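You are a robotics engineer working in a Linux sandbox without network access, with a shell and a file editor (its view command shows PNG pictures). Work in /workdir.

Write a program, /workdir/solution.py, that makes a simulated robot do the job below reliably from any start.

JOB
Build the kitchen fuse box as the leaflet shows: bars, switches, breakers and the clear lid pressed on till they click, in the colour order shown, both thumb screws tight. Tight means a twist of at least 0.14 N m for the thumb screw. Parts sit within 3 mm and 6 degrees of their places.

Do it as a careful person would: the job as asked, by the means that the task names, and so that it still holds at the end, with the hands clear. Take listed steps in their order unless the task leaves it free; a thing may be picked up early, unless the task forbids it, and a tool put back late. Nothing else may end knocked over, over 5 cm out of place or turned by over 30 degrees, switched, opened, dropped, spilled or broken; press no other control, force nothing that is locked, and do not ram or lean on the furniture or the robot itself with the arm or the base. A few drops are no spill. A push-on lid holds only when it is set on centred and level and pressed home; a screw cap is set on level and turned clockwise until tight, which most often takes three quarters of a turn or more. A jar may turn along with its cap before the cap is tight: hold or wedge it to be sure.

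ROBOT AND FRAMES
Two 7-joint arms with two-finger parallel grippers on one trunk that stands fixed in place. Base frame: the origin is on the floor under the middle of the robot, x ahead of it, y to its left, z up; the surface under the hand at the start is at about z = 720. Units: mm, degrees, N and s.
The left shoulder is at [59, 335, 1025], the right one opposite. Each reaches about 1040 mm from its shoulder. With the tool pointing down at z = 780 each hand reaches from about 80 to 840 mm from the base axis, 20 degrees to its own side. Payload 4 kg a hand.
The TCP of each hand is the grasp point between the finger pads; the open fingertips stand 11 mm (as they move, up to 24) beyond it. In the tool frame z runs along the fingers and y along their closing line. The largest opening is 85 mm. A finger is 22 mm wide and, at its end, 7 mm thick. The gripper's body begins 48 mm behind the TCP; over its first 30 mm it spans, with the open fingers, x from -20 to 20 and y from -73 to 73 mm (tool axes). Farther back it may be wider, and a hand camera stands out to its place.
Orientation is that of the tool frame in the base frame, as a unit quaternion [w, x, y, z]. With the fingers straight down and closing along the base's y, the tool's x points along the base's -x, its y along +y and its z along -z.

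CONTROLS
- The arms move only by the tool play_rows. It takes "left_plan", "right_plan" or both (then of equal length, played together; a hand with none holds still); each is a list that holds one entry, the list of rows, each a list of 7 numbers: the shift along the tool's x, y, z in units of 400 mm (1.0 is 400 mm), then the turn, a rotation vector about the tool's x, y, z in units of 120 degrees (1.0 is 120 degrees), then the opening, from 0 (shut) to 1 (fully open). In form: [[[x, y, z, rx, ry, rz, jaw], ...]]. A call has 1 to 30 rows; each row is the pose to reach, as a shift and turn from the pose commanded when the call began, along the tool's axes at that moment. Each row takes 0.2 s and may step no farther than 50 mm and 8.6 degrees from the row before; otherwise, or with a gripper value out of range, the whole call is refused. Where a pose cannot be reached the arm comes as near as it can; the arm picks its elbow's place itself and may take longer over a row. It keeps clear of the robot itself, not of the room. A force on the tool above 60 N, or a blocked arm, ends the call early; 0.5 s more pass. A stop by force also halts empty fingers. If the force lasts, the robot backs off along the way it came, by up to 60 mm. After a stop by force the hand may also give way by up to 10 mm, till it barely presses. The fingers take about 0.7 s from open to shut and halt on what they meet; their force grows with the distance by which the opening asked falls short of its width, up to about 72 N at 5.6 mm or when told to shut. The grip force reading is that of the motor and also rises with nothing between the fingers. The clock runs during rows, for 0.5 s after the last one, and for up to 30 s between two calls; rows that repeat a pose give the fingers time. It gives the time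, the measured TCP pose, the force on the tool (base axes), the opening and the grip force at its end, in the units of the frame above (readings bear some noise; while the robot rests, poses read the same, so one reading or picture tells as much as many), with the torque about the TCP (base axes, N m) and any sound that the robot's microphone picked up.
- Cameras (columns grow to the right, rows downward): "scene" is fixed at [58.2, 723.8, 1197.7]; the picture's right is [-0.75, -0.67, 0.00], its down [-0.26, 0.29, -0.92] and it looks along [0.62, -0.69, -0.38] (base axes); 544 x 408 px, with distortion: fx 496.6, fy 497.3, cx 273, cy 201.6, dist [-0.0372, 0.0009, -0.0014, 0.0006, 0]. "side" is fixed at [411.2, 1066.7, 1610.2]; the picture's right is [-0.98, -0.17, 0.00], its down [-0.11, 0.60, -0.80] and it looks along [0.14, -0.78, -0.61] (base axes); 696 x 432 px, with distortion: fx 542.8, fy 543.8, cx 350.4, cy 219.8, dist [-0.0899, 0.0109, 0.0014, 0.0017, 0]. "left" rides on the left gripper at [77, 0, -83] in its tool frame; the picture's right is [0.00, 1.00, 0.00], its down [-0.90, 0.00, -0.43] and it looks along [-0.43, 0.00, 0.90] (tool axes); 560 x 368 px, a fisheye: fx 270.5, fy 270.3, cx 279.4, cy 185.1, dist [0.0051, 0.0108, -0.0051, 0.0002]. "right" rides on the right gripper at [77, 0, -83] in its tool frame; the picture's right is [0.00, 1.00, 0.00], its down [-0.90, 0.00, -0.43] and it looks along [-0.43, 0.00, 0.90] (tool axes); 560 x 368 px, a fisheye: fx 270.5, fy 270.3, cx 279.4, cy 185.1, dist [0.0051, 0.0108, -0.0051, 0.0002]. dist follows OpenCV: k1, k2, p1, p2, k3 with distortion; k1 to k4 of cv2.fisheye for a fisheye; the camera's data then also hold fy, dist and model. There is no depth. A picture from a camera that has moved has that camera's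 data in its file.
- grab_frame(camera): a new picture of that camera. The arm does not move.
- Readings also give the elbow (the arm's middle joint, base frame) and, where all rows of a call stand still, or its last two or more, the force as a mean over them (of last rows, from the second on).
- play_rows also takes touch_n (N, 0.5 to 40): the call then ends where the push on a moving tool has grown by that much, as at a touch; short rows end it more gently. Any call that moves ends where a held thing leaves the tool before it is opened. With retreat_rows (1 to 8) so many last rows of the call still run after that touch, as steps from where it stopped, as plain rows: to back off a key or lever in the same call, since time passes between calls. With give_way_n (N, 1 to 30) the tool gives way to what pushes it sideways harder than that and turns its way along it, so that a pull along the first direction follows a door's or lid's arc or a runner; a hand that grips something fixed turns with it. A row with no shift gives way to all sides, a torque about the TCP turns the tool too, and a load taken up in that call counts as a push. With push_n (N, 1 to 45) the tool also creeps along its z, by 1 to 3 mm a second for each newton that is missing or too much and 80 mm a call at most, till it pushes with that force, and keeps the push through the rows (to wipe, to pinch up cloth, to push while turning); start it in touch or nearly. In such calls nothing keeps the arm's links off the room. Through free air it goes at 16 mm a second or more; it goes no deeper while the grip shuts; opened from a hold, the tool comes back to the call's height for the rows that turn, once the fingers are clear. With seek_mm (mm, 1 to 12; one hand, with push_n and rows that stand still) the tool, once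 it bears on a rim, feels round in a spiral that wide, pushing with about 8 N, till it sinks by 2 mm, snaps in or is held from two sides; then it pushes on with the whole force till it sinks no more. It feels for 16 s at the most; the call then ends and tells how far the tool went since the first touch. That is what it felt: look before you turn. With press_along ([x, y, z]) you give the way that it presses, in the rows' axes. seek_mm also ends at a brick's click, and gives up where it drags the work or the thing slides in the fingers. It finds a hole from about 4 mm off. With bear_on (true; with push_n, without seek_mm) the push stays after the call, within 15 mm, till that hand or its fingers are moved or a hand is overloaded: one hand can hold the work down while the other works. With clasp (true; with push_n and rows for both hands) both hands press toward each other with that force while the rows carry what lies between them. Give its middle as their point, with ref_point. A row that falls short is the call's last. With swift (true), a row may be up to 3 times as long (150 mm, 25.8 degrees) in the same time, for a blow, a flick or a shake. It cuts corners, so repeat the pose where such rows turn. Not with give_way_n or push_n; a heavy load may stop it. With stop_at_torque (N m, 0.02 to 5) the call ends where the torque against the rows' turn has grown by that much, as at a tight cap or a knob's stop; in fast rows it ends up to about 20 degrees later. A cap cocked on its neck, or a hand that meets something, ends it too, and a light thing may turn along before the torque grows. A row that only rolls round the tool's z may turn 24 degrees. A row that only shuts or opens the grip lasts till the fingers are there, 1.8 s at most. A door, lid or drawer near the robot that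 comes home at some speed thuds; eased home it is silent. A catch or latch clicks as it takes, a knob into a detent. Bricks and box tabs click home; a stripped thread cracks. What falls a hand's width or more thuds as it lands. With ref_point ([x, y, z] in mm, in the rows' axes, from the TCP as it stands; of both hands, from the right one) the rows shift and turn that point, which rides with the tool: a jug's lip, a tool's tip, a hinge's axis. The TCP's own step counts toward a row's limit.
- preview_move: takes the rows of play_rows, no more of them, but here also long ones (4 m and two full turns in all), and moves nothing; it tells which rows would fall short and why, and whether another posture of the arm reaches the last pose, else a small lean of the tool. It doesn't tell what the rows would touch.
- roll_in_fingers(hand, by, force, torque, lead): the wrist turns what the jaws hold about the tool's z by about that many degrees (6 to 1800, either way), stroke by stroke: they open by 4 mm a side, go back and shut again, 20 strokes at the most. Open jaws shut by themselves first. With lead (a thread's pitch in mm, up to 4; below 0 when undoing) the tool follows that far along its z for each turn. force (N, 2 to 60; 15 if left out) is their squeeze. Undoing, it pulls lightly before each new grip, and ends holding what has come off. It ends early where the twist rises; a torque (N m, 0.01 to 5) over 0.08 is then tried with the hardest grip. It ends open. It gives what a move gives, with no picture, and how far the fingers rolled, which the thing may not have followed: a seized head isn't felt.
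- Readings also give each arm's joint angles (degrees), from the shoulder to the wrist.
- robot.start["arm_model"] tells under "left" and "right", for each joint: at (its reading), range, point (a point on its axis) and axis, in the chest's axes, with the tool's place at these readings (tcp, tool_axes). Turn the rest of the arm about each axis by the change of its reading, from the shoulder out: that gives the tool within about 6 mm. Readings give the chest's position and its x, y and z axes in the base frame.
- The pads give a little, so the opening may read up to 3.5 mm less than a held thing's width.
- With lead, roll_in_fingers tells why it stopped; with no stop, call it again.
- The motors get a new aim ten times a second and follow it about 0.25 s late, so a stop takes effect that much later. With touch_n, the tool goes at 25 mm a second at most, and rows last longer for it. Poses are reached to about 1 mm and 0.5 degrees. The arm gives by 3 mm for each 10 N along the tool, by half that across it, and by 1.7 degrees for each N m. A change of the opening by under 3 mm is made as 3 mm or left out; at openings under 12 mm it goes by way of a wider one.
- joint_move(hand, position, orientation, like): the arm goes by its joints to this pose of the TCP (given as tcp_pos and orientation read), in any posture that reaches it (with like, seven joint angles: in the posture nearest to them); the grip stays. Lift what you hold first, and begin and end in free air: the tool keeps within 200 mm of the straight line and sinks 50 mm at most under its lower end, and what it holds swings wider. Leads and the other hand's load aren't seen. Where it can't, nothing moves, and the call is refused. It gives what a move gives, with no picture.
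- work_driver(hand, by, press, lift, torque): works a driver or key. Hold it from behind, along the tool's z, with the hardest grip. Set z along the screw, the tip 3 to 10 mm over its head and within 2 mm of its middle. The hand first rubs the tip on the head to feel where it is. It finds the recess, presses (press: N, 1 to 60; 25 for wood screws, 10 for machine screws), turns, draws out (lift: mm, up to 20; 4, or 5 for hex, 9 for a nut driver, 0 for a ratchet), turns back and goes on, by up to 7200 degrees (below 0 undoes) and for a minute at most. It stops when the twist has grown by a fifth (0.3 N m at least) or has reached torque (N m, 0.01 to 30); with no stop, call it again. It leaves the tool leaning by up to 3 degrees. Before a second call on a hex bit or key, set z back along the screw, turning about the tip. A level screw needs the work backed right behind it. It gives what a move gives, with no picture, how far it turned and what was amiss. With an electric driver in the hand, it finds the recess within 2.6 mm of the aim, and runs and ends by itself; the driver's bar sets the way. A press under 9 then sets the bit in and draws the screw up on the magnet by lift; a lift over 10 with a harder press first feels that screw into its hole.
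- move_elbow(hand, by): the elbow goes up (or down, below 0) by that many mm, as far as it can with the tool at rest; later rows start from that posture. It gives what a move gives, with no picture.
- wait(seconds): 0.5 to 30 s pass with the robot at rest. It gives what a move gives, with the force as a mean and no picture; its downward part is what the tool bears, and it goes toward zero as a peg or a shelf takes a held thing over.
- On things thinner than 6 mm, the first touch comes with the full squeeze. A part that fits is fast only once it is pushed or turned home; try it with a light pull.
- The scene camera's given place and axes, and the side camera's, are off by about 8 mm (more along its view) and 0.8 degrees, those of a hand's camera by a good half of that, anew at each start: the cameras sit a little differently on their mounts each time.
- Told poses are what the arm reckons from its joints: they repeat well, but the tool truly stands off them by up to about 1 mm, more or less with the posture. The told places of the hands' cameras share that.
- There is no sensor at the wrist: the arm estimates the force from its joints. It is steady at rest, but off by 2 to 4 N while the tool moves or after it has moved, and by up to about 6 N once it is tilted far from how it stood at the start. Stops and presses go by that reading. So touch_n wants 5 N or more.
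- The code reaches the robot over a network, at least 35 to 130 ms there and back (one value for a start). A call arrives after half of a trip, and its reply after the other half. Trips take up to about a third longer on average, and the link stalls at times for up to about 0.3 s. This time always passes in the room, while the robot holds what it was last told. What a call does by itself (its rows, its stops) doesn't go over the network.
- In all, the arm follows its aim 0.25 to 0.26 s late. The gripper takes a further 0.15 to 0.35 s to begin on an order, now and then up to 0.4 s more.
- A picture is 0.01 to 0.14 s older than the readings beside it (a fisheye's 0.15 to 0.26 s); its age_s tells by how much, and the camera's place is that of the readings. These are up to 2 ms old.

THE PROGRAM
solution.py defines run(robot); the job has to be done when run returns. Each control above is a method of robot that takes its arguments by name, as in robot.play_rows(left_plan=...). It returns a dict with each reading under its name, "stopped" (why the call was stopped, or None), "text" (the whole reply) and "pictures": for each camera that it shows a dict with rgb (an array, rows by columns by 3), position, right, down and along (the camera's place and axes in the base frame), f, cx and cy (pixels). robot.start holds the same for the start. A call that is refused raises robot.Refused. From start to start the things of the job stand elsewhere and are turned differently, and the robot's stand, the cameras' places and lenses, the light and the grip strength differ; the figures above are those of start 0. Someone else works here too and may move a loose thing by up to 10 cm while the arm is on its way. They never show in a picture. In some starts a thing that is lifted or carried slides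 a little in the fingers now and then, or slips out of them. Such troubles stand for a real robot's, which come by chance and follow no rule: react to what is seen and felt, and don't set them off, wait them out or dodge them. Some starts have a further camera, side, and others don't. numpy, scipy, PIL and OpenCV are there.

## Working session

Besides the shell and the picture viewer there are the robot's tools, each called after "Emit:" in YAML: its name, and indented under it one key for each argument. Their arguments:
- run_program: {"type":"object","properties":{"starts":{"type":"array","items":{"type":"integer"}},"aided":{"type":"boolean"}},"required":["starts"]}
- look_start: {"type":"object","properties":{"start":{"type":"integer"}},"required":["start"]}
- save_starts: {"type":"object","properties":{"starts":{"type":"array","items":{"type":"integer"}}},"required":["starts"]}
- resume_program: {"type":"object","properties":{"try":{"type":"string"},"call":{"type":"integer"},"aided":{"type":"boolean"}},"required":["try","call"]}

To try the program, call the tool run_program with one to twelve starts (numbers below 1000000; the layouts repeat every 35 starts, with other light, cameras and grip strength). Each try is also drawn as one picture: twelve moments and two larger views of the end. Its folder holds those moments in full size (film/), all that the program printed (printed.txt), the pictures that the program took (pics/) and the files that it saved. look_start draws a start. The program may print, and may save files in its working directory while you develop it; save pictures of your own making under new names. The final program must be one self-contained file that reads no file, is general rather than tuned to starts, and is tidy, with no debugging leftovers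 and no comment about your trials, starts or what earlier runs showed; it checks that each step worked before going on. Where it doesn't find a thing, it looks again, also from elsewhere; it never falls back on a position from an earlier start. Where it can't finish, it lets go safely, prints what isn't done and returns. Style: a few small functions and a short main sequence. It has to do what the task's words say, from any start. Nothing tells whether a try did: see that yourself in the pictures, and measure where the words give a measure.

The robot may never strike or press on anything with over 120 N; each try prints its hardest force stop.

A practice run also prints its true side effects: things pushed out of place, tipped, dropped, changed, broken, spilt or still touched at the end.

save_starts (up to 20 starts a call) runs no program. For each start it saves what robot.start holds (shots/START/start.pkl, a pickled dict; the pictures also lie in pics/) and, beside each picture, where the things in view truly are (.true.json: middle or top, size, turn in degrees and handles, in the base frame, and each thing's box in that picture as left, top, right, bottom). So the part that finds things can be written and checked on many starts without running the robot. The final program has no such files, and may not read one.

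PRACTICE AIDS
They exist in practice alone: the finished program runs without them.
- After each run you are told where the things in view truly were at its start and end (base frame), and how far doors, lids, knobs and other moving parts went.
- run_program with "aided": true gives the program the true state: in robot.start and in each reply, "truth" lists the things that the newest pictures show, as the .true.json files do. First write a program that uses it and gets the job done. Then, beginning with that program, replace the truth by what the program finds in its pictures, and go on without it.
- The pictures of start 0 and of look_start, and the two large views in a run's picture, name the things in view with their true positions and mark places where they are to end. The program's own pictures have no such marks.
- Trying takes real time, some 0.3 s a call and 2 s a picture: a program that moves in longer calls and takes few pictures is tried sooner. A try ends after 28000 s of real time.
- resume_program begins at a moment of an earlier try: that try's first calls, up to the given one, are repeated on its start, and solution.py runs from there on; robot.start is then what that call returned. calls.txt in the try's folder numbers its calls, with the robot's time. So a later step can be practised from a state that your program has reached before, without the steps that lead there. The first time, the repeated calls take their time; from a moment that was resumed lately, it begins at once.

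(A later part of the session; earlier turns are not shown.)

```bash
cd /workdir && awk '/HOP black/{f=1} f' runs/036_start214/dev.txt | grep -E "HOP|Trouble|search|found|FITTED|stock" | cut -c1-165 | head -50
```

```text
[508 t894 r1698] HOP black breaker [ 653.  -235.6  770.2] up[-0. -0.  1.] yaw90 right w45 lean 15>15 cost 5.1 to [706.6  27.7 776.1] up [0. 0. 1.]
[536 t940 r1762] FITTED black breaker
[536 t940 r1762] HOP black breaker [ 755.  -275.7  770.2] up[0. 0. 1.] yaw90 right w45 lean 15>15 cost 5.7 to [706.6  46.3 776.1] up [0. 0. 1.]
[546 t954 r1782] Trouble: the black breaker has slipped out of the fingers
[546 t954 r1782] search black breaker [718.  -49.7 875.3] up[-0. -0.  1.] yaw89
[566 t1022 r1891]   found [ 827.4 -117.   737.6] up[-0.  -1.  -0.3] yaw167 0.00 
[566 t1022 r1891] search black breaker [ 827.4 -117.   737.6] up[-0.  -1.  -0.3] yaw167
[577 t1049 r1918]   found [ 827.7 -117.   738.4] up[-0.  -1.  -0.3] yaw167 0.00 
[577 t1049 r1937] HOP black breaker [ 827.7 -117.   738.4] up[-0.  -1.  -0.3] yaw167 right w78 lean 20>33 cost 9.0 to [ 600.  -268.   740.9] up [ 0. -1.  0.]
[590 t1092 r1989] Trouble: the black breaker has slipped out of the fingers
[590 t1092 r1989] search black breaker [ 600.  -267.3  773.2] up[ 0. -1.  0.] yaw37
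[606 t1124 r2028]   found [ 614.5 -248.5  740.9] up[ 0. -1.  0.] yaw84 0.00 
[606 t1124 r2038] HOP black breaker [ 614.5 -248.5  740.9] up[ 0. -1.  0.] yaw84 right w45 lean 60>30 cost 11.0 to [572.  176.  770.2] up [0. 0. 1.]
[625 t1168 r2097] HOP black breaker [572.6 175.6 770.2] up[-0. -0.  1.] yaw90 left w45 lean 0>0 cost 2.9 to [706.6  46.3 776.1] up [0. 0. 1.]
[652 t1213 r2176] FITTED black breaker
[652 t1213 r2177] HOP orange breaker [ 653.3 -365.8  770.2] up[-0.  0.  1.] yaw90 right w45 lean 30>30 cost 7.1 to [706.5  64.9 776.1] up [0. 0. 1.]
[682 t1264 r2266] FITTED orange breaker
[682 t1264 r2266] HOP green breaker [ 754.9 -230.7  770.2] up[-0. -0.  1.] yaw90 right w45 lean 30>30 cost 7.2 to [706.4  83.5 776.1] up [0. 0. 1.]
[686 t1269 r2272] Trouble: the green breaker is not where it was
[686 t1269 r2272] search green breaker [ 754.9 -230.7  770.2] up[-0. -0.  1.] yaw90
[699 t1296 r2317]   found [ 755.3 -276.3  740.9] up[0. 1. 0.] yaw133 0.00 
[699 t1296 r2328] HOP green breaker [ 755.3 -276.3  740.9] up[0. 1. 0.] yaw133 right w49 lean 45>45 cost 17.2 to [ 600.  -256.   740.9] up [0. 1. 0.]
[720 t1353 r2409] HOP green breaker [ 599.9 -256.1  740.9] up[ 0.  1. -0.] yaw167 left w45 lean 45>45 cost 7.6 to [706.4  83.5 776.1] up [0. 0. 1.]
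[752 t1413 r2495] FITTED green breaker
[752 t1413 r2495] HOP blank module [ 755.1 -320.9  765.5] up[-0. -0.  1.] yaw-90 right w45 lean 30>30 cost 7.8 to [706.4 102.1 771.4] up [0. 0. 1.]
[760 t1430 r2510] Trouble: the blank module has moved
[760 t1430 r2510] search blank module [ 759.6 -351.7  765.6] up[-0. -0.  1.] yaw-73
[773 t1458 r2538]   found [ 774.2 -377.2  740.9] up[0. 1. 0.] yaw163 0.00 
[773 t1458 r2561] HOP blank module [ 774.2 -377.2  740.9] up[0. 1. 0.] yaw163 right w49 lean 15>15 cost 13.4 to [ 600.  -260.   740.9] up [0. 1. 0.]
[789 t1503 r2606] HOP blank module [ 599.6 -260.3  740.9] up[-0.  1. -0.] yaw-147 left w45 lean 45>45 cost 7.6 to [706.4 102.1 771.4] up [0. 0. 1.]
[819 t1561 r2690] FITTED blank module
[819 t1561 r2720] HOP thumb screw [820.3  44.6 729.2] up[ 0.9  0.4 -0. ] yaw-158 left w18 lean 21>18 cost 7.0 to [ 556.  -184.   741.9] up [0.9 0.5 0. ]
[819 t1561 r2720] search thumb screw [820.3  44.6 729.2] up[ 0.9  0.4 -0. ] yaw-158
[841 t1627 r2785]   found [819.2  44.3 729.9] up[ 1. -0. -0.] yaw-157 0.00 
[841 t1627 r2811] HOP thumb screw [819.2  44.3 729.9] up[ 1. -0. -0.] yaw-157 right w15 lean 26>12 cost 5.6 to [ 600.  -356.   741.9] up [1.  0.3 0. ]
[858 t1689 r2881] search thumb screw [ 599.5 -355.7  741.6] up[1.  0.3 0. ] yaw-150
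[886 t1742 r2936]   found [ 600.2 -353.8  741.9] up[ 1.  0. -0.] yaw-160 0.00 
[886 t1742 r2936] HOP cover [706.4 292.7 748.5] up[ 0. -0.  1.] yaw90 left w12 lean 30>30 cost 5.6 to [706.7   9.1 789. ] up [0. 0. 1.]
[911 t1784 r2999] FITTED cover
[911 t1784 r2999] search thumb screw [575.1 -90.1 741.9] up[ 1.  0. -0.] yaw-49
[925 t1812 r3033]   found [575.8 -90.6 741.9] up[ 1. -0. -0.] yaw-49 0.00 
[925 t1812 r3041] HOP thumb screw [575.8 -90.6 741.9] up[ 1. -0. -0.] yaw-49 left w20 lean 30>30 cost 12.1 to [684.  304.  741.9] up [ 0. -1.  0.]
[943 t1853 r3102] search thumb screw [684.1 303.8 741.9] up[ 0. -1. -0.] yaw-34
[971 t1908 r3170]   found [685.1 305.  741.9] up[ 1. -0. -0.] yaw-0 0.00 
[971 t1908 r3171] HOP thumb screw [685.1 305.  741.9] up[ 1. -0. -0.] yaw-0 left w20 lean 45>45 cost 4.5 to [643.  -96.  795.8] up [0. 0. 1.]
[1110 t2159 r3662] FITTED thumb screw
[1110 t2159 r3670] HOP thumb screw [ 600.2 -353.8  741.9] up[ 1.  0. -0.] yaw-160 right w20 lean 0>0 cost 8.2 to [ 600.  -264.   741.9] up [-0.  1.  0.]
[1127 t2193 r3721] search thumb screw [ 599.7 -263.4  741.9] up[0. 1. 0.] yaw14
[1143 t2224 r3755]   found [ 600.1 -263.2  741.9] up[ 1.  0. -0.] yaw91 0.00 
[1143 t2224 r3755] HOP thumb screw [ 600.1 -263.2  741.9] up[ 1.  0. -0.] yaw91 left w20 lean 45>45 cost 4.5 to [770.4 114.3 795.8] up [0. 0. 1.]
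```

```bash
cd /workdir && grep -n -A20 "stock" runs/036_start213/dev.txt | head -24 | cut -c1-150; cat src/f_bench.py
```

```text
17:[113 t207 r620] stock True [('leaflet', array([ 964.6, -146.5,  851.3])), ('clutter', array([707.1, -40.2, 732. ])), ('cloth', array([ 603. , -594.
18-      grommet [540.6  -5.5 746.4] up[-0. -0.  1.] yaw-90 0.00
19-      grommet [540.6 -69.8 746.4] up[-0.  0.  1.] yaw-90 0.00
20-      grommet [493.5  64.2 725. ] up[ 1. -0. -0.] yaw-135 0.00
21-      blue bar [ 540.6 -257.8  739. ] up[1. 0. 0.] yaw-154 0.00
22-      green bar [ 539.  -345.5  739. ] up[ 1. -0.  0.] yaw179 0.00
23-      busbar [592.3 -20.7 742.8] up[ 0. -0.  1.] yaw90 0.00
24-      main switch [ 754.5 -225.9  770.2] up[ 0. -0.  1.] yaw90 0.00
25-      earth leakage switch [ 641.8 -361.6  749.9] up[-0. -1.  0.] yaw-87 0.00
26-      purple breaker [ 754.9 -415.5  770.2] up[ 0. -0.  1.] yaw90 0.00
27-      blue breaker [ 652.7 -215.9  770.2] up[-0.  0.  1.] yaw90 0.00
28-      black breaker [ 652.7 -285.7  770.2] up[-0. -0.  1.] yaw90 0.00
29-      black breaker [ 754.6 -325.5  770.2] up[0. 0. 1.] yaw90 0.00
30-      orange breaker [ 501.4 -426.   734.4] up[ 0.1  1.  -0.2] yaw178 0.00
31-      green breaker [ 754.6 -280.7  770.2] up[ 0. -0.  1.] yaw90 0.00
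32-      blank module [ 652.7 -415.4  765.5] up[ 0. -0.  1.] yaw90 0.00
33-      cover [707.4 243.2 748.5] up[-0. -0.  1.] yaw90 0.00
34-      thumb screw [ 552.1 -159.5  741.9] up[ 1. -0. -0.] yaw-105 0.00
35-      thumb screw [ 836.1 -111.5  727.5] up[ 0.9 -0.4 -0. ] yaw49 0.00
36-      clear lid [567.3 243.6 746. ] up[ 0. -0.  1.] yaw90 0.00
37-[113 t207 r621] HOP grommet [540.6  -5.5 746.4] up[-0. -0.  1.] yaw-90 left w32 lean 30>30 cost 5.3 to [790.5  14.9 773. ] up [0. 0. 1.]
--
252:[817 t1566 r2639] stock True [('leaflet', array([ 964.6, -146.5,  851.3])), ('clutter', array([707.1, -40.2, 732. ])), ('cloth', array([ 603. , -5
253-      orange breaker [ 652.9 -415.5  770.2] up[0. 0. 1.] yaw90 0.00


# ---------------------------------------------------------------- the bench and what is on it

TABLE, TABLE_EDGE = 720, 460
MAT_TOP = TABLE + MAT_THICKNESS
AREA_LOW, AREA_SIZE = np.array([400, -800]), (700, 1600)
BENCH_LOW, BENCH_HIGH = np.array([450, -750]), np.array([1050, 650])


class Thing:
    """Something on the bench.

    twins counts the turns about its z after which it is the same; ups are the sides that it may have on top, odd_ups unlikely ones.
    glimpses are pictures that did not show it where it was thought to be.
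    """

    def __init__(self, name, shape, pose=None, twins=1, ups=(Z,), odd_ups=()):
        self.name, self.shape, self.ups, self.odd_ups = name, shape, ups, odd_ups
        self.twins, self.pose, self.last = np.array([turn(Z, k * 360 / twins) for k in range(twins)]), None, None
        if pose is not None:
            self.place(pose)

    def place(self, pose):
        self.pose, self.last, self.relief, self.glimpses = pose, pose, relief(self.shape, pose), []

    @property
    def middle(self):
        return middle_of(self.shape, self.pose)[:3, 3]

    def resting(self, up):
        """Its pose with that side on top, lying on the origin."""
        axis = np.cross(up, Z)
        pose = turn(unit(axis) if axis.any() else X, np.degrees(np.arccos(up[2]))) @ shift(-self.shape.centre)
        return shift(0, 0, -carry(pose, self.shape.corners)[:, 2].min()) @ pose


def middle_of(shape, pose):
    return pose @ shift(shape.centre)


def relief(shape, pose):
    """The cells of the height map that a shape covers, and its height over each."""
    corners = carry(pose, shape.corners)[:, :2] - AREA_LOW
    low, high = (np.clip(c, 0, AREA_SIZE).astype(int) for c in (corners.min(0), corners.max(0) + 2))
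    tops, slopes = np.zeros(high - low, np.float32), 1 / (pose[2, :3] + 1e-9)
    for block, own in zip(shape.blocks, corners.reshape(-1, 8, 2)):
        first, last = (np.clip(c, low, high).astype(int) for c in (own.min(0), own.max(0) + 2))
        cells = np.stack(np.mgrid[first[0]:last[0], first[1]:last[1]], -1) + AREA_LOW
        local = (cells - pose[:2, 3]) @ pose[:2, :3] - pose[2, 3] * pose[2, :3] - block.mid
        reach = (block.half + 0.3) * np.abs(slopes)
        enter, leave = (-local * slopes - reach).max(-1), (-local * slopes + reach).min(-1)
        met = enter < leave
        if block.round and abs(pose[2, 2]) > 0.99:
            met &= norm(local[..., :2] + leave[..., None] * pose[2, :2]) < block.half[0]
        patch = tops[tuple(map(slice, first - low, last - low))]
        np.maximum(patch, leave * met, out=patch)
    return tuple(map(slice, low, high)), tops


def height_map(things, margin=0):
    """How high the things stand over each square millimetre, widened by a margin."""
    heights = np.full(AREA_SIZE, TABLE, np.float32)
    for cells, tops in (thing.relief for thing in things):
        np.maximum(heights[cells], tops, out=heights[cells])
    return cv2.dilate(heights, cv2.getStructuringElement(cv2.MORPH_ELLIPSE, (2 * margin + 1,) * 2))


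def height_at(heights, points):
    cells = np.clip(points[..., :2] - AREA_LOW + 0.5, 0, np.array(AREA_SIZE) - 1).astype(int)
    return heights[cells[..., 0], cells[..., 1]]


def solids(things):
    return [(thing.shape, thing.pose) for thing in things]


# ---------------------------------------------------------------- finding things by colour and outline

HUES = {'red': (-4, 0.3), 'cloth': (-46, 0.42), 'orange': (-50, 0.4), 'brass': (-72, 0.38), 'yellow': (-84, 0.38),
        'green': (-141, 0.3), 'blue': (122, 0.18), 'purple': (61, 0.2)}
SHADES = {'white': (-0.65, 9), 'grey': (-0.95, 0.7), 'steel': (-1.2, 9), 'dark': (-9, -0.25)}
CELL, LEVELS = 3, 12 * np.arange(8)
LATTICE = np.array(list(itertools.product((-1, 0, 1), repeat=3)))
SEARCH_STEPS = np.r_[np.zeros((1, 6)), np.eye(6), -np.eye(6)]


def likeness(colour, tones):
    """How like the colour the tones are, from -1 to 1."""
    red, blue, light = np.moveaxis(tones, -1, 0)
    depth = np.hypot(red, blue)
    if colour == 'clear':
        return np.clip(blue * 12 + 1.6, -1, 1)
    if colour == 'metal':
        pale = (depth < 0.3) & (red > -0.05) & (light > -0.25)
        return np.maximum(likeness('brass', tones), pale * 1.7 - 1)
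    if colour in HUES:
        hue, least = HUES[colour]
        off = (np.degrees(np.arctan2(blue, red)) - hue + 180) % 360 - 180
        return 2 / (1 + (off / 18) ** 4) / (1 + (least / (depth + 1e-3)) ** 6) - 1
    low, high = SHADES[colour]
    neutral = 1 / (1 + (depth / (0.105 + 0.08 * np.maximum(-0.7 - light, 0))) ** 6)
    return 2 * neutral * np.clip(np.minimum(light - low, high - light) * 4 + 0.5, 0, 1) - 1


def probes(shape, pose, eye):
    """For each colour: points that should show it, with weights above zero, and points beside them that should not."""
    eye, groups = carry(inv(pose), eye[None])[0], []
    facing = (unit(eye - shape.face) * shape.face_out).sum(1) * ~shape.hides(SAME, eye, shape.face)
    outward = unit(shape.edge_a + shape.edge_b) * shape.step
    edge_seen = ~shape.hides(SAME, eye, shape.edge)
    for colour, piece in shape.pieces.items():
        inside = np.flatnonzero((shape.face_colour == colour) & (facing > 0.25))
        beside = np.flatnonzero((shape.edge_colour == colour) & edge_seen)
        beside = beside[~piece.hides(SAME, eye, 2 * shape.edge[beside] + 0.8 * outward[beside] - eye)]
        if colour != 'mark' and len(inside) and len(beside):
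            share = facing[inside].sum() ** 0.3
            inside, beside = inside[::len(inside) // 50 + 1], beside[::len(beside) // 50 + 1]
            weights = np.r_[facing[inside] / facing[inside].sum(), np.full(len(beside), -1 / len(beside))]
            groups.append((colour, np.r_[shape.face[inside], (shape.edge + outward)[beside]], weights * share))
    total = sum(np.abs(weights).sum() for _, _, weights in groups)
    return [(colour, points, weights / total) for colour, points, weights in groups]


def silhouettes(view, others):
    """A mask of the pixels that show the other things or the hand."""
    mask = np.zeros(view.rgb.shape[:2], np.uint8)
    for shape, pose in [*others, view.hand]:
        for block in shape.blocks:
            outline = view.project(carry(pose, block.mid + block.half * LATTICE))
            cv2.fillConvexPoly(mask, cv2.convexHull(outline.round().astype(np.int32)), 1)
    return cv2.dilate(mask, np.ones((3, 3)))


class Scan:
    """The ground from above: at several heights over it, what the pictures most nearly overhead show beside the others."""

    def __init__(self, views, ground, others, low, high):
        points = np.stack(np.meshgrid(LEVELS, *map(np.arange, low, high, (CELL, CELL)), indexing='ij'), -1)[..., [1, 2, 0]].astype(np.float32)
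        self.heights = height_map(ground + others)
        points[..., 2] += height_at(cv2.morphologyEx(height_map(ground, 1), cv2.MORPH_OPEN, np.ones((40, 40))), points)
        self.floor, flat = points[0], points.reshape(-1, 3)
        steep = np.array([unit(view.pose[:3, 3].astype(np.float32) - flat)[:, 2] for view in views])
        for view, own in zip(views, steep):
            near = np.flatnonzero(own > 0.7)
            pixels = view.project(flat[near])
            own[near] += view.inside(pixels) & (sample(silhouettes(view, solids(others)), pixels) == 0)
        tones = np.full((3, *flat.shape), np.nan, np.float32)
        for rank, chosen in enumerate(np.argsort(-steep, 0)[:3]):
            for index, view in enumerate(views):
                seen = (chosen == index) & (steep[index] > 1)
                tones[rank, seen] = view.tones(flat[seen])
        self.tones, self.layers = tones.reshape(3, *points.shape), {}

    def layer(self, colour, depth):
        """How well so many pictures agree on this colour at each spot and height."""
        if (colour, depth) not in self.layers:
            like = likeness(colour, self.tones[:depth])
            mean = np.nansum(like, 0) / np.isfinite(like).sum(0).clip(1)
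            self.layers[colour, depth] = np.nan_to_num((mean + np.fmin.reduce(like)) / 2, nan=-1).astype(np.float32)
        return self.layers[colour, depth]

    def spots(self, shape, rest, depth, count):
        """The places and headings at which the top view of a resting shape fits best."""
        pad, size = int(norm(shape.high - shape.low) / CELL), self.floor.shape[:2]
        groups = [(np.pad(self.layer(colour, depth), ((0,), (pad,), (pad,)), 'edge'), points, weights)
                  for colour, points, weights in probes(shape, rest, 900 * Z)]
        best, best_yaw = np.full(size, -1.0), np.zeros(size)
        for yaw in range(0, 360, 12):
            score = np.zeros(size, np.float32)
            for layer, points, weights in groups:
                cells = np.round((carry(turn(Z, yaw) @ rest, points) - Z) / (CELL, CELL, 12)).astype(int) + (pad, pad, 0)
                for (i, j, k), weight in zip(cells, weights):
                    cv2.scaleAdd(layer[min(max(k, 0), len(LEVELS) - 1), i:i + size[0], j:j + size[1]], weight, score, score)
            best_yaw[score > best], best = yaw, np.maximum(best, score)
        peaks = sorted(map(tuple, np.argwhere((best == cv2.dilate(best, np.ones((9, 9)))) & (best > 0.12))), key=lambda cell: -best[cell])
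        spots = (shift(self.floor[cell]) @ turn(Z, best_yaw[cell]) for cell in peaks)
        return list(itertools.islice((spot for spot in spots if rests_on(self.heights, shape, spot @ rest, 0.45)), count))

    def guesses(self, thing, ups, count, mix):
        """Likely poses of a thing; with mix, each spot is tried with every side on top."""
        rests, found = [thing.resting(up) for up in ups], []
        for rest, depth in itertools.product(rests, (1, 3)):
            for spot, other in itertools.product(self.spots(thing.shape, rest, depth, count), rests if mix else [rest]):
                if all(np.abs(apart(spot @ other, pose) / (5, 5, 5, 15, 15, 15)).max() > 1 for pose in found):
                    found.append(spot @ other)
        return found


def colour_tests(shape, pose, views, others):
    """The probes that each picture shows of a shape near this pose; those beside it must not fall on the others."""
    tests = []
    for view in views:
        eye = view.pose[:3, 3]
        for colour, points, weights in probes(shape, pose, eye):
            seen = unhidden(view, eye + (carry(pose, points) - eye) * np.where(weights < 0, 1.6, 1)[:, None], weights != 0, others)
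            tests.append((view, colour, points[seen], weights[seen]))
    return tests


def colour_scores(tests, poses):
    """For each test, how well the colours in its picture fit the poses."""
    return np.array([likeness(colour, view.tones(carry(poses, points))) @ weights for view, colour, points, weights in tests])


def colour_mark(tests, pose):
    """From 0 to 1: how much more often each of the colours shows on the shape than beside it."""
    sums = collections.defaultdict(lambda: np.zeros((2, 2)))
    for view, colour, points, weights in tests:
        hits = likeness(colour, view.tones(carry(pose, points))) / 2 + 0.5
        sums[colour] += np.array([hits, 0 * hits + 1]) @ np.c_[weights, -weights].clip(0)
    hits, totals = np.reshape(list(sums.values()), (-1, 2, 2)).transpose(1, 0, 2)
    return strict_mean(hits / (totals + 0.025) @ BOTH, totals[:, 0]) if tests else 0.0


def settle(shape, pose, views, others, sizes, freedom=np.ones(6)):
    """Shifts and turns a guess about its middle until the colours fit no better."""
    scale = freedom * np.repeat([1, 100 / norm(shape.high - shape.low)], 3)
    for size in sizes:
        tests = colour_tests(shape, pose, views, others)
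        for _ in range(8 if tests else 0):
            middle = middle_of(shape, pose)
            gains = colour_scores(tests, nudge(middle, SEARCH_STEPS * scale * size) @ shift(-shape.centre)).sum(0)
            steps = np.r_[SEARCH_STEPS[[0, gains.argmax()]], [unit(np.maximum(gains - gains[0], 0) @ SEARCH_STEPS) * k for k in (0.7, 1.4)]]
            poses = nudge(middle, steps * scale * size) @ shift(-shape.centre)
            best = colour_scores(tests, poses).sum(0).argmax()
            pose = poses[best]
            if best == 0:
                break
    return pose


def nearest_views(views, point, count=5):
    """The pictures that show a spot from closest by."""
    clear = [view for view in views if len(unhidden(view, point[None], [True], []))]
    return sorted(clear, key=lambda view: norm(view.pose[:3, 3] - point) / unit(view.pose[:3, 3] - point)[2])[:count]


def neighbours(shape, pose, others):
    """Those of the others that stand close enough to hide part of a shape."""
    middle, size = middle_of(shape, pose)[None, :3, 3], norm(shape.high - shape.low) / 2
    return [(other, place) for other, place in others
            if norm((np.abs(carry(inv(place), middle)[0] - other.centre) - (other.high - other.low) / 2).clip(0)) < size + 50]


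def refine(shape, guess, views, others):
    """The pose near a guess that fits colours and edges best, and a mark from 0 to 1 for that fit."""
    views, others = nearest_views(views, middle_of(shape, guess)[:3, 3]), neighbours(shape, guess, others)
    pose = settle(shape, guess, views, others, (5, 2.5))
    if colour_mark(colour_tests(shape, pose, views, others), pose) < 0.12:
        return pose, 0.0
    pose, support = fit(shape, pose, views, others, pivot=middle_of(shape, pose), reaches=(3, 2, 1.5, 1.2, 0.8))
    return pose, abs(support * colour_mark(colour_tests(shape, pose, views, others), pose)) ** 0.5


def rests_on(heights, shape, pose, sunk=0.2):
    """Whether a shape at this pose lies on the bench, and neither floats nor sticks in something else."""
    points = carry(pose, shape.face)
    below = height_at(heights, points)
    return (np.mean(points[:, 2] < below - 5) < sunk and np.mean(points[:, 2] < np.minimum(below, MAT_TOP) - 7) < sunk / 4
            and (points[:, 2] - below).min() < 8 and points[:, 0].mean() > TABLE_EDGE + 11)


def reversed_pose(shape, pose, axis=Z):
    """The pose turned half round about an axis through its middle."""
    return nudge(middle_of(shape, pose), np.r_[0, 0, 0, 180 * axis]) @ shift(-shape.centre)


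def oddness(pose):
    """What speaks against a pose: things seldom lean or stand on their heads."""
    lean = np.degrees(np.arccos(np.abs(pose[2, :3]).max().clip(0, 1)))
    return 0.004 * np.clip(lean - 8, 0, 30) + 0.08 * (pose[2, 2] < -0.7)


def laid_flat(shape, pose, play=2.5):
    """The pose, made to lie flat on the mat or the table if it all but does."""
    axis = np.abs(pose[2, :3]).argmax()
    tilt = np.degrees(np.cross(pose[:3, axis] * np.sign(pose[2, axis]), Z))
    flat = nudge(middle_of(shape, pose), np.r_[0, 0, 0, tilt]) @ shift(-shape.centre)
    flats = [shift(0, 0, floor - carry(flat, shape.corners)[:, 2].min()) @ flat for floor in (MAT_TOP, TABLE)]
    return next((flat for flat in flats if norm(carry(flat, shape.corners) - carry(pose, shape.corners)).max() < play), pose)


def bedded(shape, pose, views, others):
    """The pose fitted anew as one that lies flat, if it is nearly that."""
    flat, middle = laid_flat(shape, pose, 7), middle_of(shape, pose)[:3, 3]
    if flat is pose:
        return pose
    return fit(shape, flat, nearest_views(views, middle), neighbours(shape, flat, others), (3, 3, 0.05, 0.05, 0.05, 3), shift(middle))[0]


def find(things, views, ground, others, low, high, least):
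    """Places those of the things that the pictures show on the ground.

    The best fits come first, and shapes of several colours prove more than plain ones; of like things, the one last seen nearest is taken.
    """
    others = list(others)
    for stage, needed in enumerate(np.maximum((0.53, 0.42, 0.33), least)):
        missing, fits, hiding = [thing for thing in things if thing.pose is None], [], solids(ground[1:] + others)
        scan = missing and Scan(views, ground, others, low, high)
        for shape, thing in {thing.shape: thing for thing in missing}.items():
            alike = [other.last for other in missing if other.shape is shape]
            guesses = scan.guesses(thing, thing.ups + thing.odd_ups * (stage == 2), 1 + stage + len(alike), stage > 0)
            for guess in guesses + [last for last in alike if last is not None]:
                pose, mark = refine(shape, guess, views, hiding)
                fits.append((shape, pose, mark))
                for axis, mistakable in ((Z, pose[2, 2] < 0.8), (pose[:3, 2], len(thing.twins) == 1)):
                    if mistakable and mark > 0.3:
                        fits.append((shape, *refine(shape, reversed_pose(shape, pose, axis), views, hiding)))
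        for shape, pose, mark in sorted(fits, key=lambda found: oddness(found[1]) - found[2] - 0.06 * len(found[0].pieces)):
            alike = [thing for thing in missing if thing.shape is shape and thing.pose is None]
            if alike and mark > max(needed, least + oddness(pose)) and rests_on(height_map(ground + others), shape, pose):
                thing = min(alike, key=lambda thing: 150 if thing.last is None else norm((thing.last - pose)[:3, 3]))
                thing.place(bedded(shape, pose, views, hiding))
                others.append(thing)


def find_leaflet(views, box, others):
    """The pose of the leaflet, which leans back on its stand behind the box."""
    grid = np.array([(x, y, -MAT_THICKNESS, 0, 0, yaw) for x in range(110, 260, 15) for y in range(-200, 201, 20) for yaw in range(-25, 26, 5)])
    poses = box @ twist(grid) @ turn(Y, 30)
    pose, views = poses[len(poses) // 2], nearest_views(views, carry(box, 200 * X[None])[0])
    for _ in range(2):
        pose = poses[colour_scores(colour_tests(LEAFLET, pose, views, others), poses).sum(0).argmax()]
    return fit(LEAFLET, settle(LEAFLET, pose, views, others, (8, 4, 2), np.array([1, 1, 0, 0, 0, 1])), views, others, slack=(5, 5, 1, 0.3, 1, 3))


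def find_heaps(scan):
    """Cuboids round the heaps of cloth."""
    mask = cv2.morphologyEx(np.uint8(scan.layer('cloth', 3)[0] > -0.05), cv2.MORPH_OPEN, np.ones((5, 5)))
    for j, i, wide, long, area in cv2.connectedComponentsWithStats(mask)[2][1:]:
        if area * CELL ** 2 > 8000:
            blocks = [Block('', long * CELL - 2 * inset, wide * CELL - 2 * inset, (0, top)) for inset, top in ((0, 70), (25, 125))]
            yield Thing('cloth', Shape(blocks, 0), shift(*scan.floor[i + long // 2, j + wide // 2, :2], TABLE))
```

```bash
cd /workdir && cat src/b_parts.py src/c_view.py; ls runs/036_start213/ runs/036_start213/pics | head -40; cat rl.py
```

```text
# ---------------------------------------------------------------- the kit
# Every shape has its origin under its middle and lies as it does in the finished box:
# x towards the back wall, y along the rail, z up.

PITCH, SLOT_PITCH, POST = 18.6, 55, np.array([64, 105])
MAT_THICKNESS = 12


def frame(colour, x, y, inner, wall, z):
    """Four walls round an opening."""
    long, wide = inner[0] / 2, inner[1] / 2
    return ([Block(colour, (x + s * long, x + s * (long + wall)), (y - wide - wall, y + wide + wall), z) for s in BOTH]
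            + [Block(colour, (x - long, x + long), (y + s * wide, y + s * (wide + wall)), z) for s in BOTH])


def base_shape():
    cuts = np.sort(np.r_[-125, 125, [k * SLOT_PITCH + s * 13.3 for k in (-1, 0, 1) for s in BOTH]])
    blocks = [Block('white', 170, 250, (0, 3)), Block('white', (-85, -82), 250, (3, 40)), Block('white', (82, 85), 250, (3, 14)),
              *(Block('white', (82, 85), span, (14, 40)) for span in cuts.reshape(4, 2)), Block('steel', 35, 11 * PITCH, (3, 10.5)),
              *frame('blue', 56, 42, (15, 57), 2.8, (3, 9.8)), *frame('green', 56, -42, (15, 57), 2.8, (3, 9.8))]
    for s in BOTH:
        end = 1.5 * PITCH + s * 80.6
        blocks += [Block('white', 164, (s * 122, s * 125), (3, 40)), Block('grey', 39.6, (s * 102.3, s * 108.2), (3, 29.8)),
                   disc('white', *s * POST, 6.6, (3, 41)), disc('brass', *s * POST, 6.6, (41, 55.8)),
                   Block('orange', (-62.3, -43.7), (end, end + s * 2.7), (3, 12))]
        for t in BOTH:
            blocks += [Block('white', (t * 75, t * 81), (s * 115, s * 121), (3, 52)),
                       Block('orange', (t * 6.6 - 53, t * 9.3 - 53), (end - s * 5.6, end), (3, 12))]
    return Shape(blocks, 5)


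@functools.cache
def module_shape(colour, ways):
    """A switch or breaker; the grey one is the blank."""
    body, width = 'grey' if colour == 'grey' else 'white', 18 * ways - 0.2
    blocks = [Block(body, 82, width, (4.6, 49)), Block(body, 45, width, (49, 67)),
              *(Block(body, (s * 18, s * 41), width, (0, 4.6)) for s in BOTH)]
    if colour != 'grey':
        blocks += [Block(colour, (-15.8, -8.4), width - 5.4, (67, 76.5)), Block(colour, (2, 21.2), width - 2.6, (67, 67.1)),
                   *(disc('mark', s * 32, 18 * k - 9 * (ways - 1), 3.4, (49, 49.1)) for s in BOTH for k in range(ways))]
    return Shape(blocks)


def bar_shape(colour):
    return Shape([Block(colour, 14, 56, (0, 20)), Block('metal', 10, 51.6, (20, 27))], 3)


def cover_shape():
    return Shape([*(Block('white', (s * 23.5, s * 85), 250, (16, 18.8)) for s in BOTH),
                  *(Block('white', 47, (s * 102.8, s * 125), (16, 18.8)) for s in BOTH), *frame('white', 0, 0, (164, 244), 3, (0, 16)),
                  Block('grey', (40.5, 52.5), 109, (18.8, 33)), Block('yellow', (-70, -56), (-20, 80), (18.8, 18.9)),
                  *(disc('mark', *s * POST, 2.5, (18.8, 18.9)) for s in BOTH)], 7)


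def mat_shape():
    """The mat with its jig and holders, in the frame of the box."""
    blocks = [Block('mat', (-185, 100), 828, (-MAT_THICKNESS, 0))]
    for s in BOTH:
        blocks += [Block('wood', (s * 86, s * 95), 176, (0, 8)), Block('wood', 118, (s * 126, s * 135), (0, 8)),
                   *frame('wood', -154, s * 30 - 115, (6, 6), 8, (0, 12))]
    return Shape(blocks + [wall for y in (-28, 36, 100) for wall in frame('wood', -167, y, (11, 34), 4.2, (0, 6))], 0)


@functools.cache
def hand_shape(opening):
    """The gripper's pads, links and body in the tool frame."""
    gap, tip = opening / 2, fingertip(opening)
    swing = np.radians(46 * (1 - opening / 85))
    inner = (13.2, -77.5), (gap + 6.7, tip - 44.5)
    outer = (30.6 + 31.5 * np.cos(swing), -86 + 31.5 * np.sin(swing)), (gap + 24.7, tip - 51)
    blocks = [Block('dark', 22, (s * gap, s * (gap + 7)), (tip - 37.5, tip)) for s in BOTH]
    blocks += [Block('dark', 22, (s * (gap + 7), s * (gap + 12)), (tip - 38, tip - 16)) for s in BOTH]
    for s in BOTH:
        blocks.append(Block('dark', 28, (s * (gap + 2), s * (gap + 31)), (tip - 56, tip - 38)))
        for link, width in ((inner, 39), (outer, 28)):
            blocks += [Block('dark', width, (s * (y - 7), s * (y + 7)), (z - 7, z + 7)) for y, z in np.linspace(*link, 6)]
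    return Shape(blocks + [Block('dark', 62, 86, (-95, -66))], 0)


def fingertip(opening):
    """How far the fingertips stand beyond the TCP."""
    return np.sqrt(57.5 ** 2 - (opening / 2 - 5.7) ** 2) - 33


MAT = mat_shape()
LEAFLET = Shape([Block('white', (0, 2), 424, (0, 300))], 14)
SURROUNDINGS = Shape([Block('', 900, (s * 700, s * 999), 500) for s in BOTH], 0)
BASE = base_shape()
COVER = cover_shape()
LID = Shape([Block('clear', 53, 212, (0, 28))], 6)
SCREW = Shape([disc('dark', 0, 0, 9.9, (17, 30)), disc('steel', 0, 0, 5, (14.5, 17)), disc('steel', 0, 0, 2.5, (0, 14.5))], 2.5)
GROMMET = Shape([*(Block('dark', (s * 2, s * 5), 31.8, (0, 28.8)) for s in BOTH), Block('dark', 4, 25.6, (3, 28.8))], 3)
BUSBAR = Shape([Block('orange', 12, 160, (0, 21.6)),
                *(Block('orange', (6, 26), (y - 2.5, y + 2.5), (0, 1.4)) for y in (np.arange(8) - 3.5) * PITCH)], 5)


# ---------------------------------------------------------------- pictures and model fits

FREE = (10, 10, 10, 10, 10, 10)
WOBBLE, STEADY = np.repeat([0.4, 0.1], 3), np.repeat([0.02, 0.005], 3)
TONES = np.array([[1, 0, 1 / 3], [-1, -1, 1 / 3], [0, 1, 1 / 3]])
CAMERA = shift(77, 0, -83) @ turn(Y, -25.5) @ turn(Z, 90)


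class Mount:
    """The correction from a hand camera's told place to its true one, and the colour that it shows for white."""

    def __init__(self):
        self.error, self.white = SAME, np.array([142, 136, 127])


class View:
    """One picture of a hand camera."""

    def __init__(self, picture, mount, opening):
        self.rgb, self.mount, self.opening = picture['rgb'].astype(np.float32), mount, opening
        self.focal, self.centre = np.array([picture['f'], picture['fy']]), np.array([picture['cx'], picture['cy']])
        self.dist, self.told = np.array(picture['dist']), camera_pose(picture)
        self.tool = self.told @ inv(CAMERA)

    @property
    def pose(self):
        return self.told @ self.mount.error

    @property
    def hand(self):
        return hand_shape(round(self.opening)), self.tool

    def project(self, points):
        pose = self.pose
        local = (points - pose[:3, 3]) @ pose[:3, :3]
        off_axis = np.hypot(local[..., 0], local[..., 1]) + 1e-6
        angle = np.arctan2(off_axis, local[..., 2])
        scale = angle * np.polyval([*self.dist[::-1], 1], angle * angle) / off_axis
        return local[..., :2] * scale[..., None] * self.focal + self.centre

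    def tones(self, points):
        """Red against green, blue against green and lightness, as logarithms, where the points fall."""
        return np.log((sample(self.rgb, self.project(points)) + 4) / (self.mount.white + 4)) @ TONES

    def inside(self, pixels, margin=3):
        size = np.array(self.rgb.shape[1::-1])
        return (pixels > margin).all(-1) & (pixels < size - margin).all(-1) & (norm(pixels - self.centre) < 285 - margin)


def camera_pose(picture):
    pose = shift(picture['position'])
    pose[:3, :3] = Rotation.from_matrix(np.array([picture[k] for k in ('right', 'down', 'along')]).T).as_matrix()
    return pose


def sample(image, pixels):
    """Values of an image between its pixels."""
    flat = np.zeros((pixels.size // 2000 + 1, 1000, 2), np.float32)
    flat.ravel()[:pixels.size] = pixels.ravel()
    values = cv2.remap(image, flat, None, cv2.INTER_LINEAR, borderMode=cv2.BORDER_REPLICATE)
    return values.reshape((-1,) + image.shape[2:])[:pixels.size // 2].reshape(pixels.shape[:-1] + image.shape[2:])


def unhidden(view, points, keep, things):
    """Those of the kept points that are in the picture and behind none of the things."""
    keep = np.flatnonzero(keep)
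    keep = keep[view.inside(view.project(points[keep]))]
    for shape, pose in [*things, view.hand]:
        keep = keep[~shape.hides(pose, view.pose[:3, 3], points[keep])]
    return keep


def seen_edges(view, shape, pose, others):
    """Indices of the shape's edge points that the view shows."""
    points = carry(pose, shape.edge)
    sight = unit((view.pose[:3, 3] - points) @ pose[:3, :3])
    a, b = (sight * shape.edge_a).sum(1), (sight * shape.edge_b).sum(1)
    smooth = (shape.edge_a * shape.edge_b).sum(1) > 0.5
    return unhidden(view, points, np.where(smooth, a * b < 0, np.maximum(a, b) > 0), [(shape, pose), *others])


def trace(view, points, along, reach):
    """For points on model edges: pixels across to the picture's edge, its strength, and pixels per mm of shift."""
    pixels = view.project(points)
    slopes = np.stack([view.project(points + 0.1 * axis) - pixels for axis in (X, Y, Z)], -1) * 10
    tangent = unit((slopes @ along[..., None])[..., 0])
    normal = tangent[:, ::-1] * (1, -1)
    offsets = np.arange(-np.ceil(1.6 * reach) - 1.5, np.ceil(1.6 * reach) + 1.6, 0.5)
    line = pixels[:, None] + offsets[:, None] * normal[:, None]
    profile = sum(sample(view.rgb, line + k * tangent[:, None]) for k in (-1.5, 0, 1.5)) / 3
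    contrast = norm(profile[:, 2:] - profile[:, :-2]) / np.sqrt(profile[:, 1:-1].mean(-1) / 120 + 0.1)
    offsets, before, here, after = offsets[2:-2], contrast[:, :-2], contrast[:, 1:-1], contrast[:, 2:]
    merit = np.sqrt(here) * ((here >= before) & (here >= after)) * np.exp(-0.5 * (offsets / reach) ** 2)
    if reach < 1.5:
        across, lengthwise = (d @ pixels.T - (d * pixels).sum(1)[:, None] for d in (normal, tangent))
        rival = (np.abs(lengthwise) < 4) & (np.abs(tangent @ tangent.T) > 0.9) & (np.abs(across) > 0.7)
        for side in BOTH:
            merit *= side * offsets <= np.where(rival & (side * across > 0), side * across / 2, 99).min(1)[:, None]
    best = np.arange(len(points)), merit.argmax(1)
    fine = (before - after)[best] / (2 * (before + after - 2 * here)[best] - 1e-6)
    strength = here[best] * (merit[best] > 0)
    return offsets[best[1]] + 0.5 * fine.clip(-1, 1), strength ** 2 / (strength ** 2 + 100), (normal[:, None] @ slopes)[:, 0]


def edge_marks(view, shape, poses, others=()):
    """For poses near the first: how sharply the picture shows the shape's edges, its outline above all, as a logarithm."""
    seen = seen_edges(view, shape, poses[0], others)
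    points, sight = carry(poses, shape.edge[seen]), carry(inv(poses[0]), view.pose[None, :3, 3]) - shape.edge[seen]
    pixels = view.project(points)
    across = unit(view.project(points + shape.edge_along[seen] @ poses[0, :3, :3].T) - pixels)[..., ::-1] * (0.8, -0.8)
    one, other = sample(view.rgb, pixels + across), sample(view.rgb, pixels - across)
    contrast = norm(one - other) / np.sqrt((one + other).mean(-1) / 240 + 0.1)
    inner = (sight * shape.edge_a[seen]).sum(1) * (sight * shape.edge_b[seen]).sum(1) > 0
    groups = 2 * shape.edge_group[seen] + inner
    groups = np.unique(groups)[:, None] == groups
    sizes, floors = groups.sum(1), np.where(groups @ inner, 0.6, 0.1)
    return np.log(contrast / (contrast + 15) @ groups.T / sizes + floors) @ np.sqrt(sizes) / np.sqrt(sizes).sum().clip(1)


def leverage(slopes, points, pivot):
    """Pixels that each point moves for a small twist in the pivot's frame."""
    return np.c_[slopes @ pivot[:3, :3], np.radians(np.cross(points - pivot[:3, 3], slopes)) @ pivot[:3, :3]]


def twisted(pose, pivot, step):
    return pivot @ twist(step) @ inv(pivot) @ pose


def strict_mean(shares, weights):
    """A mean that counts a share near zero heavily."""
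    return float(np.exp(np.average(np.log(np.maximum(shares, 0) + 0.08), weights=weights + 1e-9)) - 0.08)


def fit(shape, guess, views, others=(), slack=FREE, pivot=None, reaches=(3, 2, 1.2, 0.8), wobble=WOBBLE, remount=0.0):
    """Lays the shape's edges on those in the pictures; returns its pose and the share of its edges that were met.

    slack is the guess's uncertainty in the pivot's frame and wobble that of each camera place.
    With remount, the error that all pictures of one camera share is put into its mount.
    """
    pivot, count = guess if pivot is None else pivot, len(views)
    same = np.array([[a.mount is b.mount for a in views] for b in views], float)
    doubt = np.kron(same, np.diag(remount * np.repeat([25, 0.25], 3))) + np.kron(np.eye(count), np.diag(wobble ** 2))
    prior = block_diag(np.diag(1 / np.square(slack)), inv(doubt))
    steps, seen = np.zeros((count + 1, 6)), [None] * count
    for stage, reach in enumerate(reaches):
        pose, rows, gaps, strengths, groups = twisted(guess, pivot, steps[0]), [], [], [], []
        for k, view in enumerate(views):
            place = twisted(pose, view.pose, -steps[k + 1])
            if stage % 2 == 0:
                seen[k] = seen_edges(view, shape, place, others)
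            if len(seen[k]) > 3:
                points = carry(place, shape.edge[seen[k]])
                gap, strength, slopes = trace(view, points, shape.edge_along[seen[k]] @ place[:3, :3].T, reach)
                row = np.zeros((len(points), count + 1, 6))
                row[:, 0], row[:, k + 1] = leverage(slopes, points, pivot), -leverage(slopes, points, view.pose)
                rows.append(row.reshape(len(points), -1)), gaps.append(gap), strengths.append(strength)
                groups.append(shape.edge_group[seen[k]])
        if not rows:
            return guess, 0.0
        rows, gaps, strengths = np.vstack(rows), np.concatenate(gaps), np.concatenate(strengths)
        step = np.zeros(steps.size)
        for _ in range(4):
            weighted = rows.T * strengths / (1 + (2 * (gaps - rows @ step) / reach) ** 2) / reach
            step = np.linalg.solve(weighted @ rows + prior, weighted @ gaps - prior @ steps.ravel())
        steps += step.reshape(-1, 6)
    for mount in {view.mount for view in views} if remount else ():
        mount.error = mount.error @ twist(steps[1:][[view.mount is mount for view in views]].mean(0))
    groups, met = np.concatenate(groups), strengths * np.exp(-((gaps - rows @ step) / 0.8) ** 2)
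    sizes = np.bincount(groups)
    return twisted(guess, pivot, steps[0]), strict_mean(np.bincount(groups, met) / sizes.clip(1), np.sqrt(sizes))
runs/036_start213/:
calls.txt
dev.txt
film
film.png
log.pkl
pics
printed.txt
solution.py
start.pkl

runs/036_start213/pics:
000_left.json
000_left.png
000_right.json
000_right.png
000_scene.json
000_scene.png
000_side.json
000_side.png
013_left.json
013_left.png
021_left.json
021_left.png
024_left.json
024_left.png
031_left.json
031_left.png
036_left.json
036_left.png
043_left.json
043_left.png
052_right.json
052_right.png
059_right.json
059_right.png
063_right.json
063_right.png
069_right.json
069_right.png
exec(open('/workdir/dev.py').read())
SH={'grommet':GROMMET,'thumb screw':SCREW,'cover':COVER,'clear lid':LID,'busbar':BUSBAR,'blue bar':bar_shape('blue'),'green bar':bar_shape('green'),**{k:module_shape(*v) for k,v in KIND.items()}}
NAMES=['grommet']*3+['blue bar','green bar','busbar']+[r[0] for r in RAIL]+['cover','thumb screw','thumb screw','clear lid']
class Run:
    def __init__(s,name):
        s.dir=glob.glob(f'/workdir/runs/{name}')[0]; s.log,s.data=pickle.load(open(s.dir+'/log.pkl','rb')); s.looks={d[1]:d for d in s.data if d[0]=='look'}
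    def of(s,tag): return [d for d in s.data if d[0]==tag]
    def view(s,n):
        _,_,side,d,truth=s.looks[n]; m=Mount(); m.error,m.white=d['error'],d['white']; v=loadv(files(s.dir)[sorted(s.looks).index(n)-len(s.looks)],m,d['opening']); assert np.abs(v.told-d['told']).max()<.3; v.truth=truth; v.n=n; v.side=side; return v
def state_things(st,but=()):
    loads=[a['load'] for a in st['arms']]
    return [(BASE,st['box'])]+[(SH[NAMES[i]],p[0]) for i,p in enumerate(st['parts']) if p[0] is not None and i not in but and i not in loads]
```

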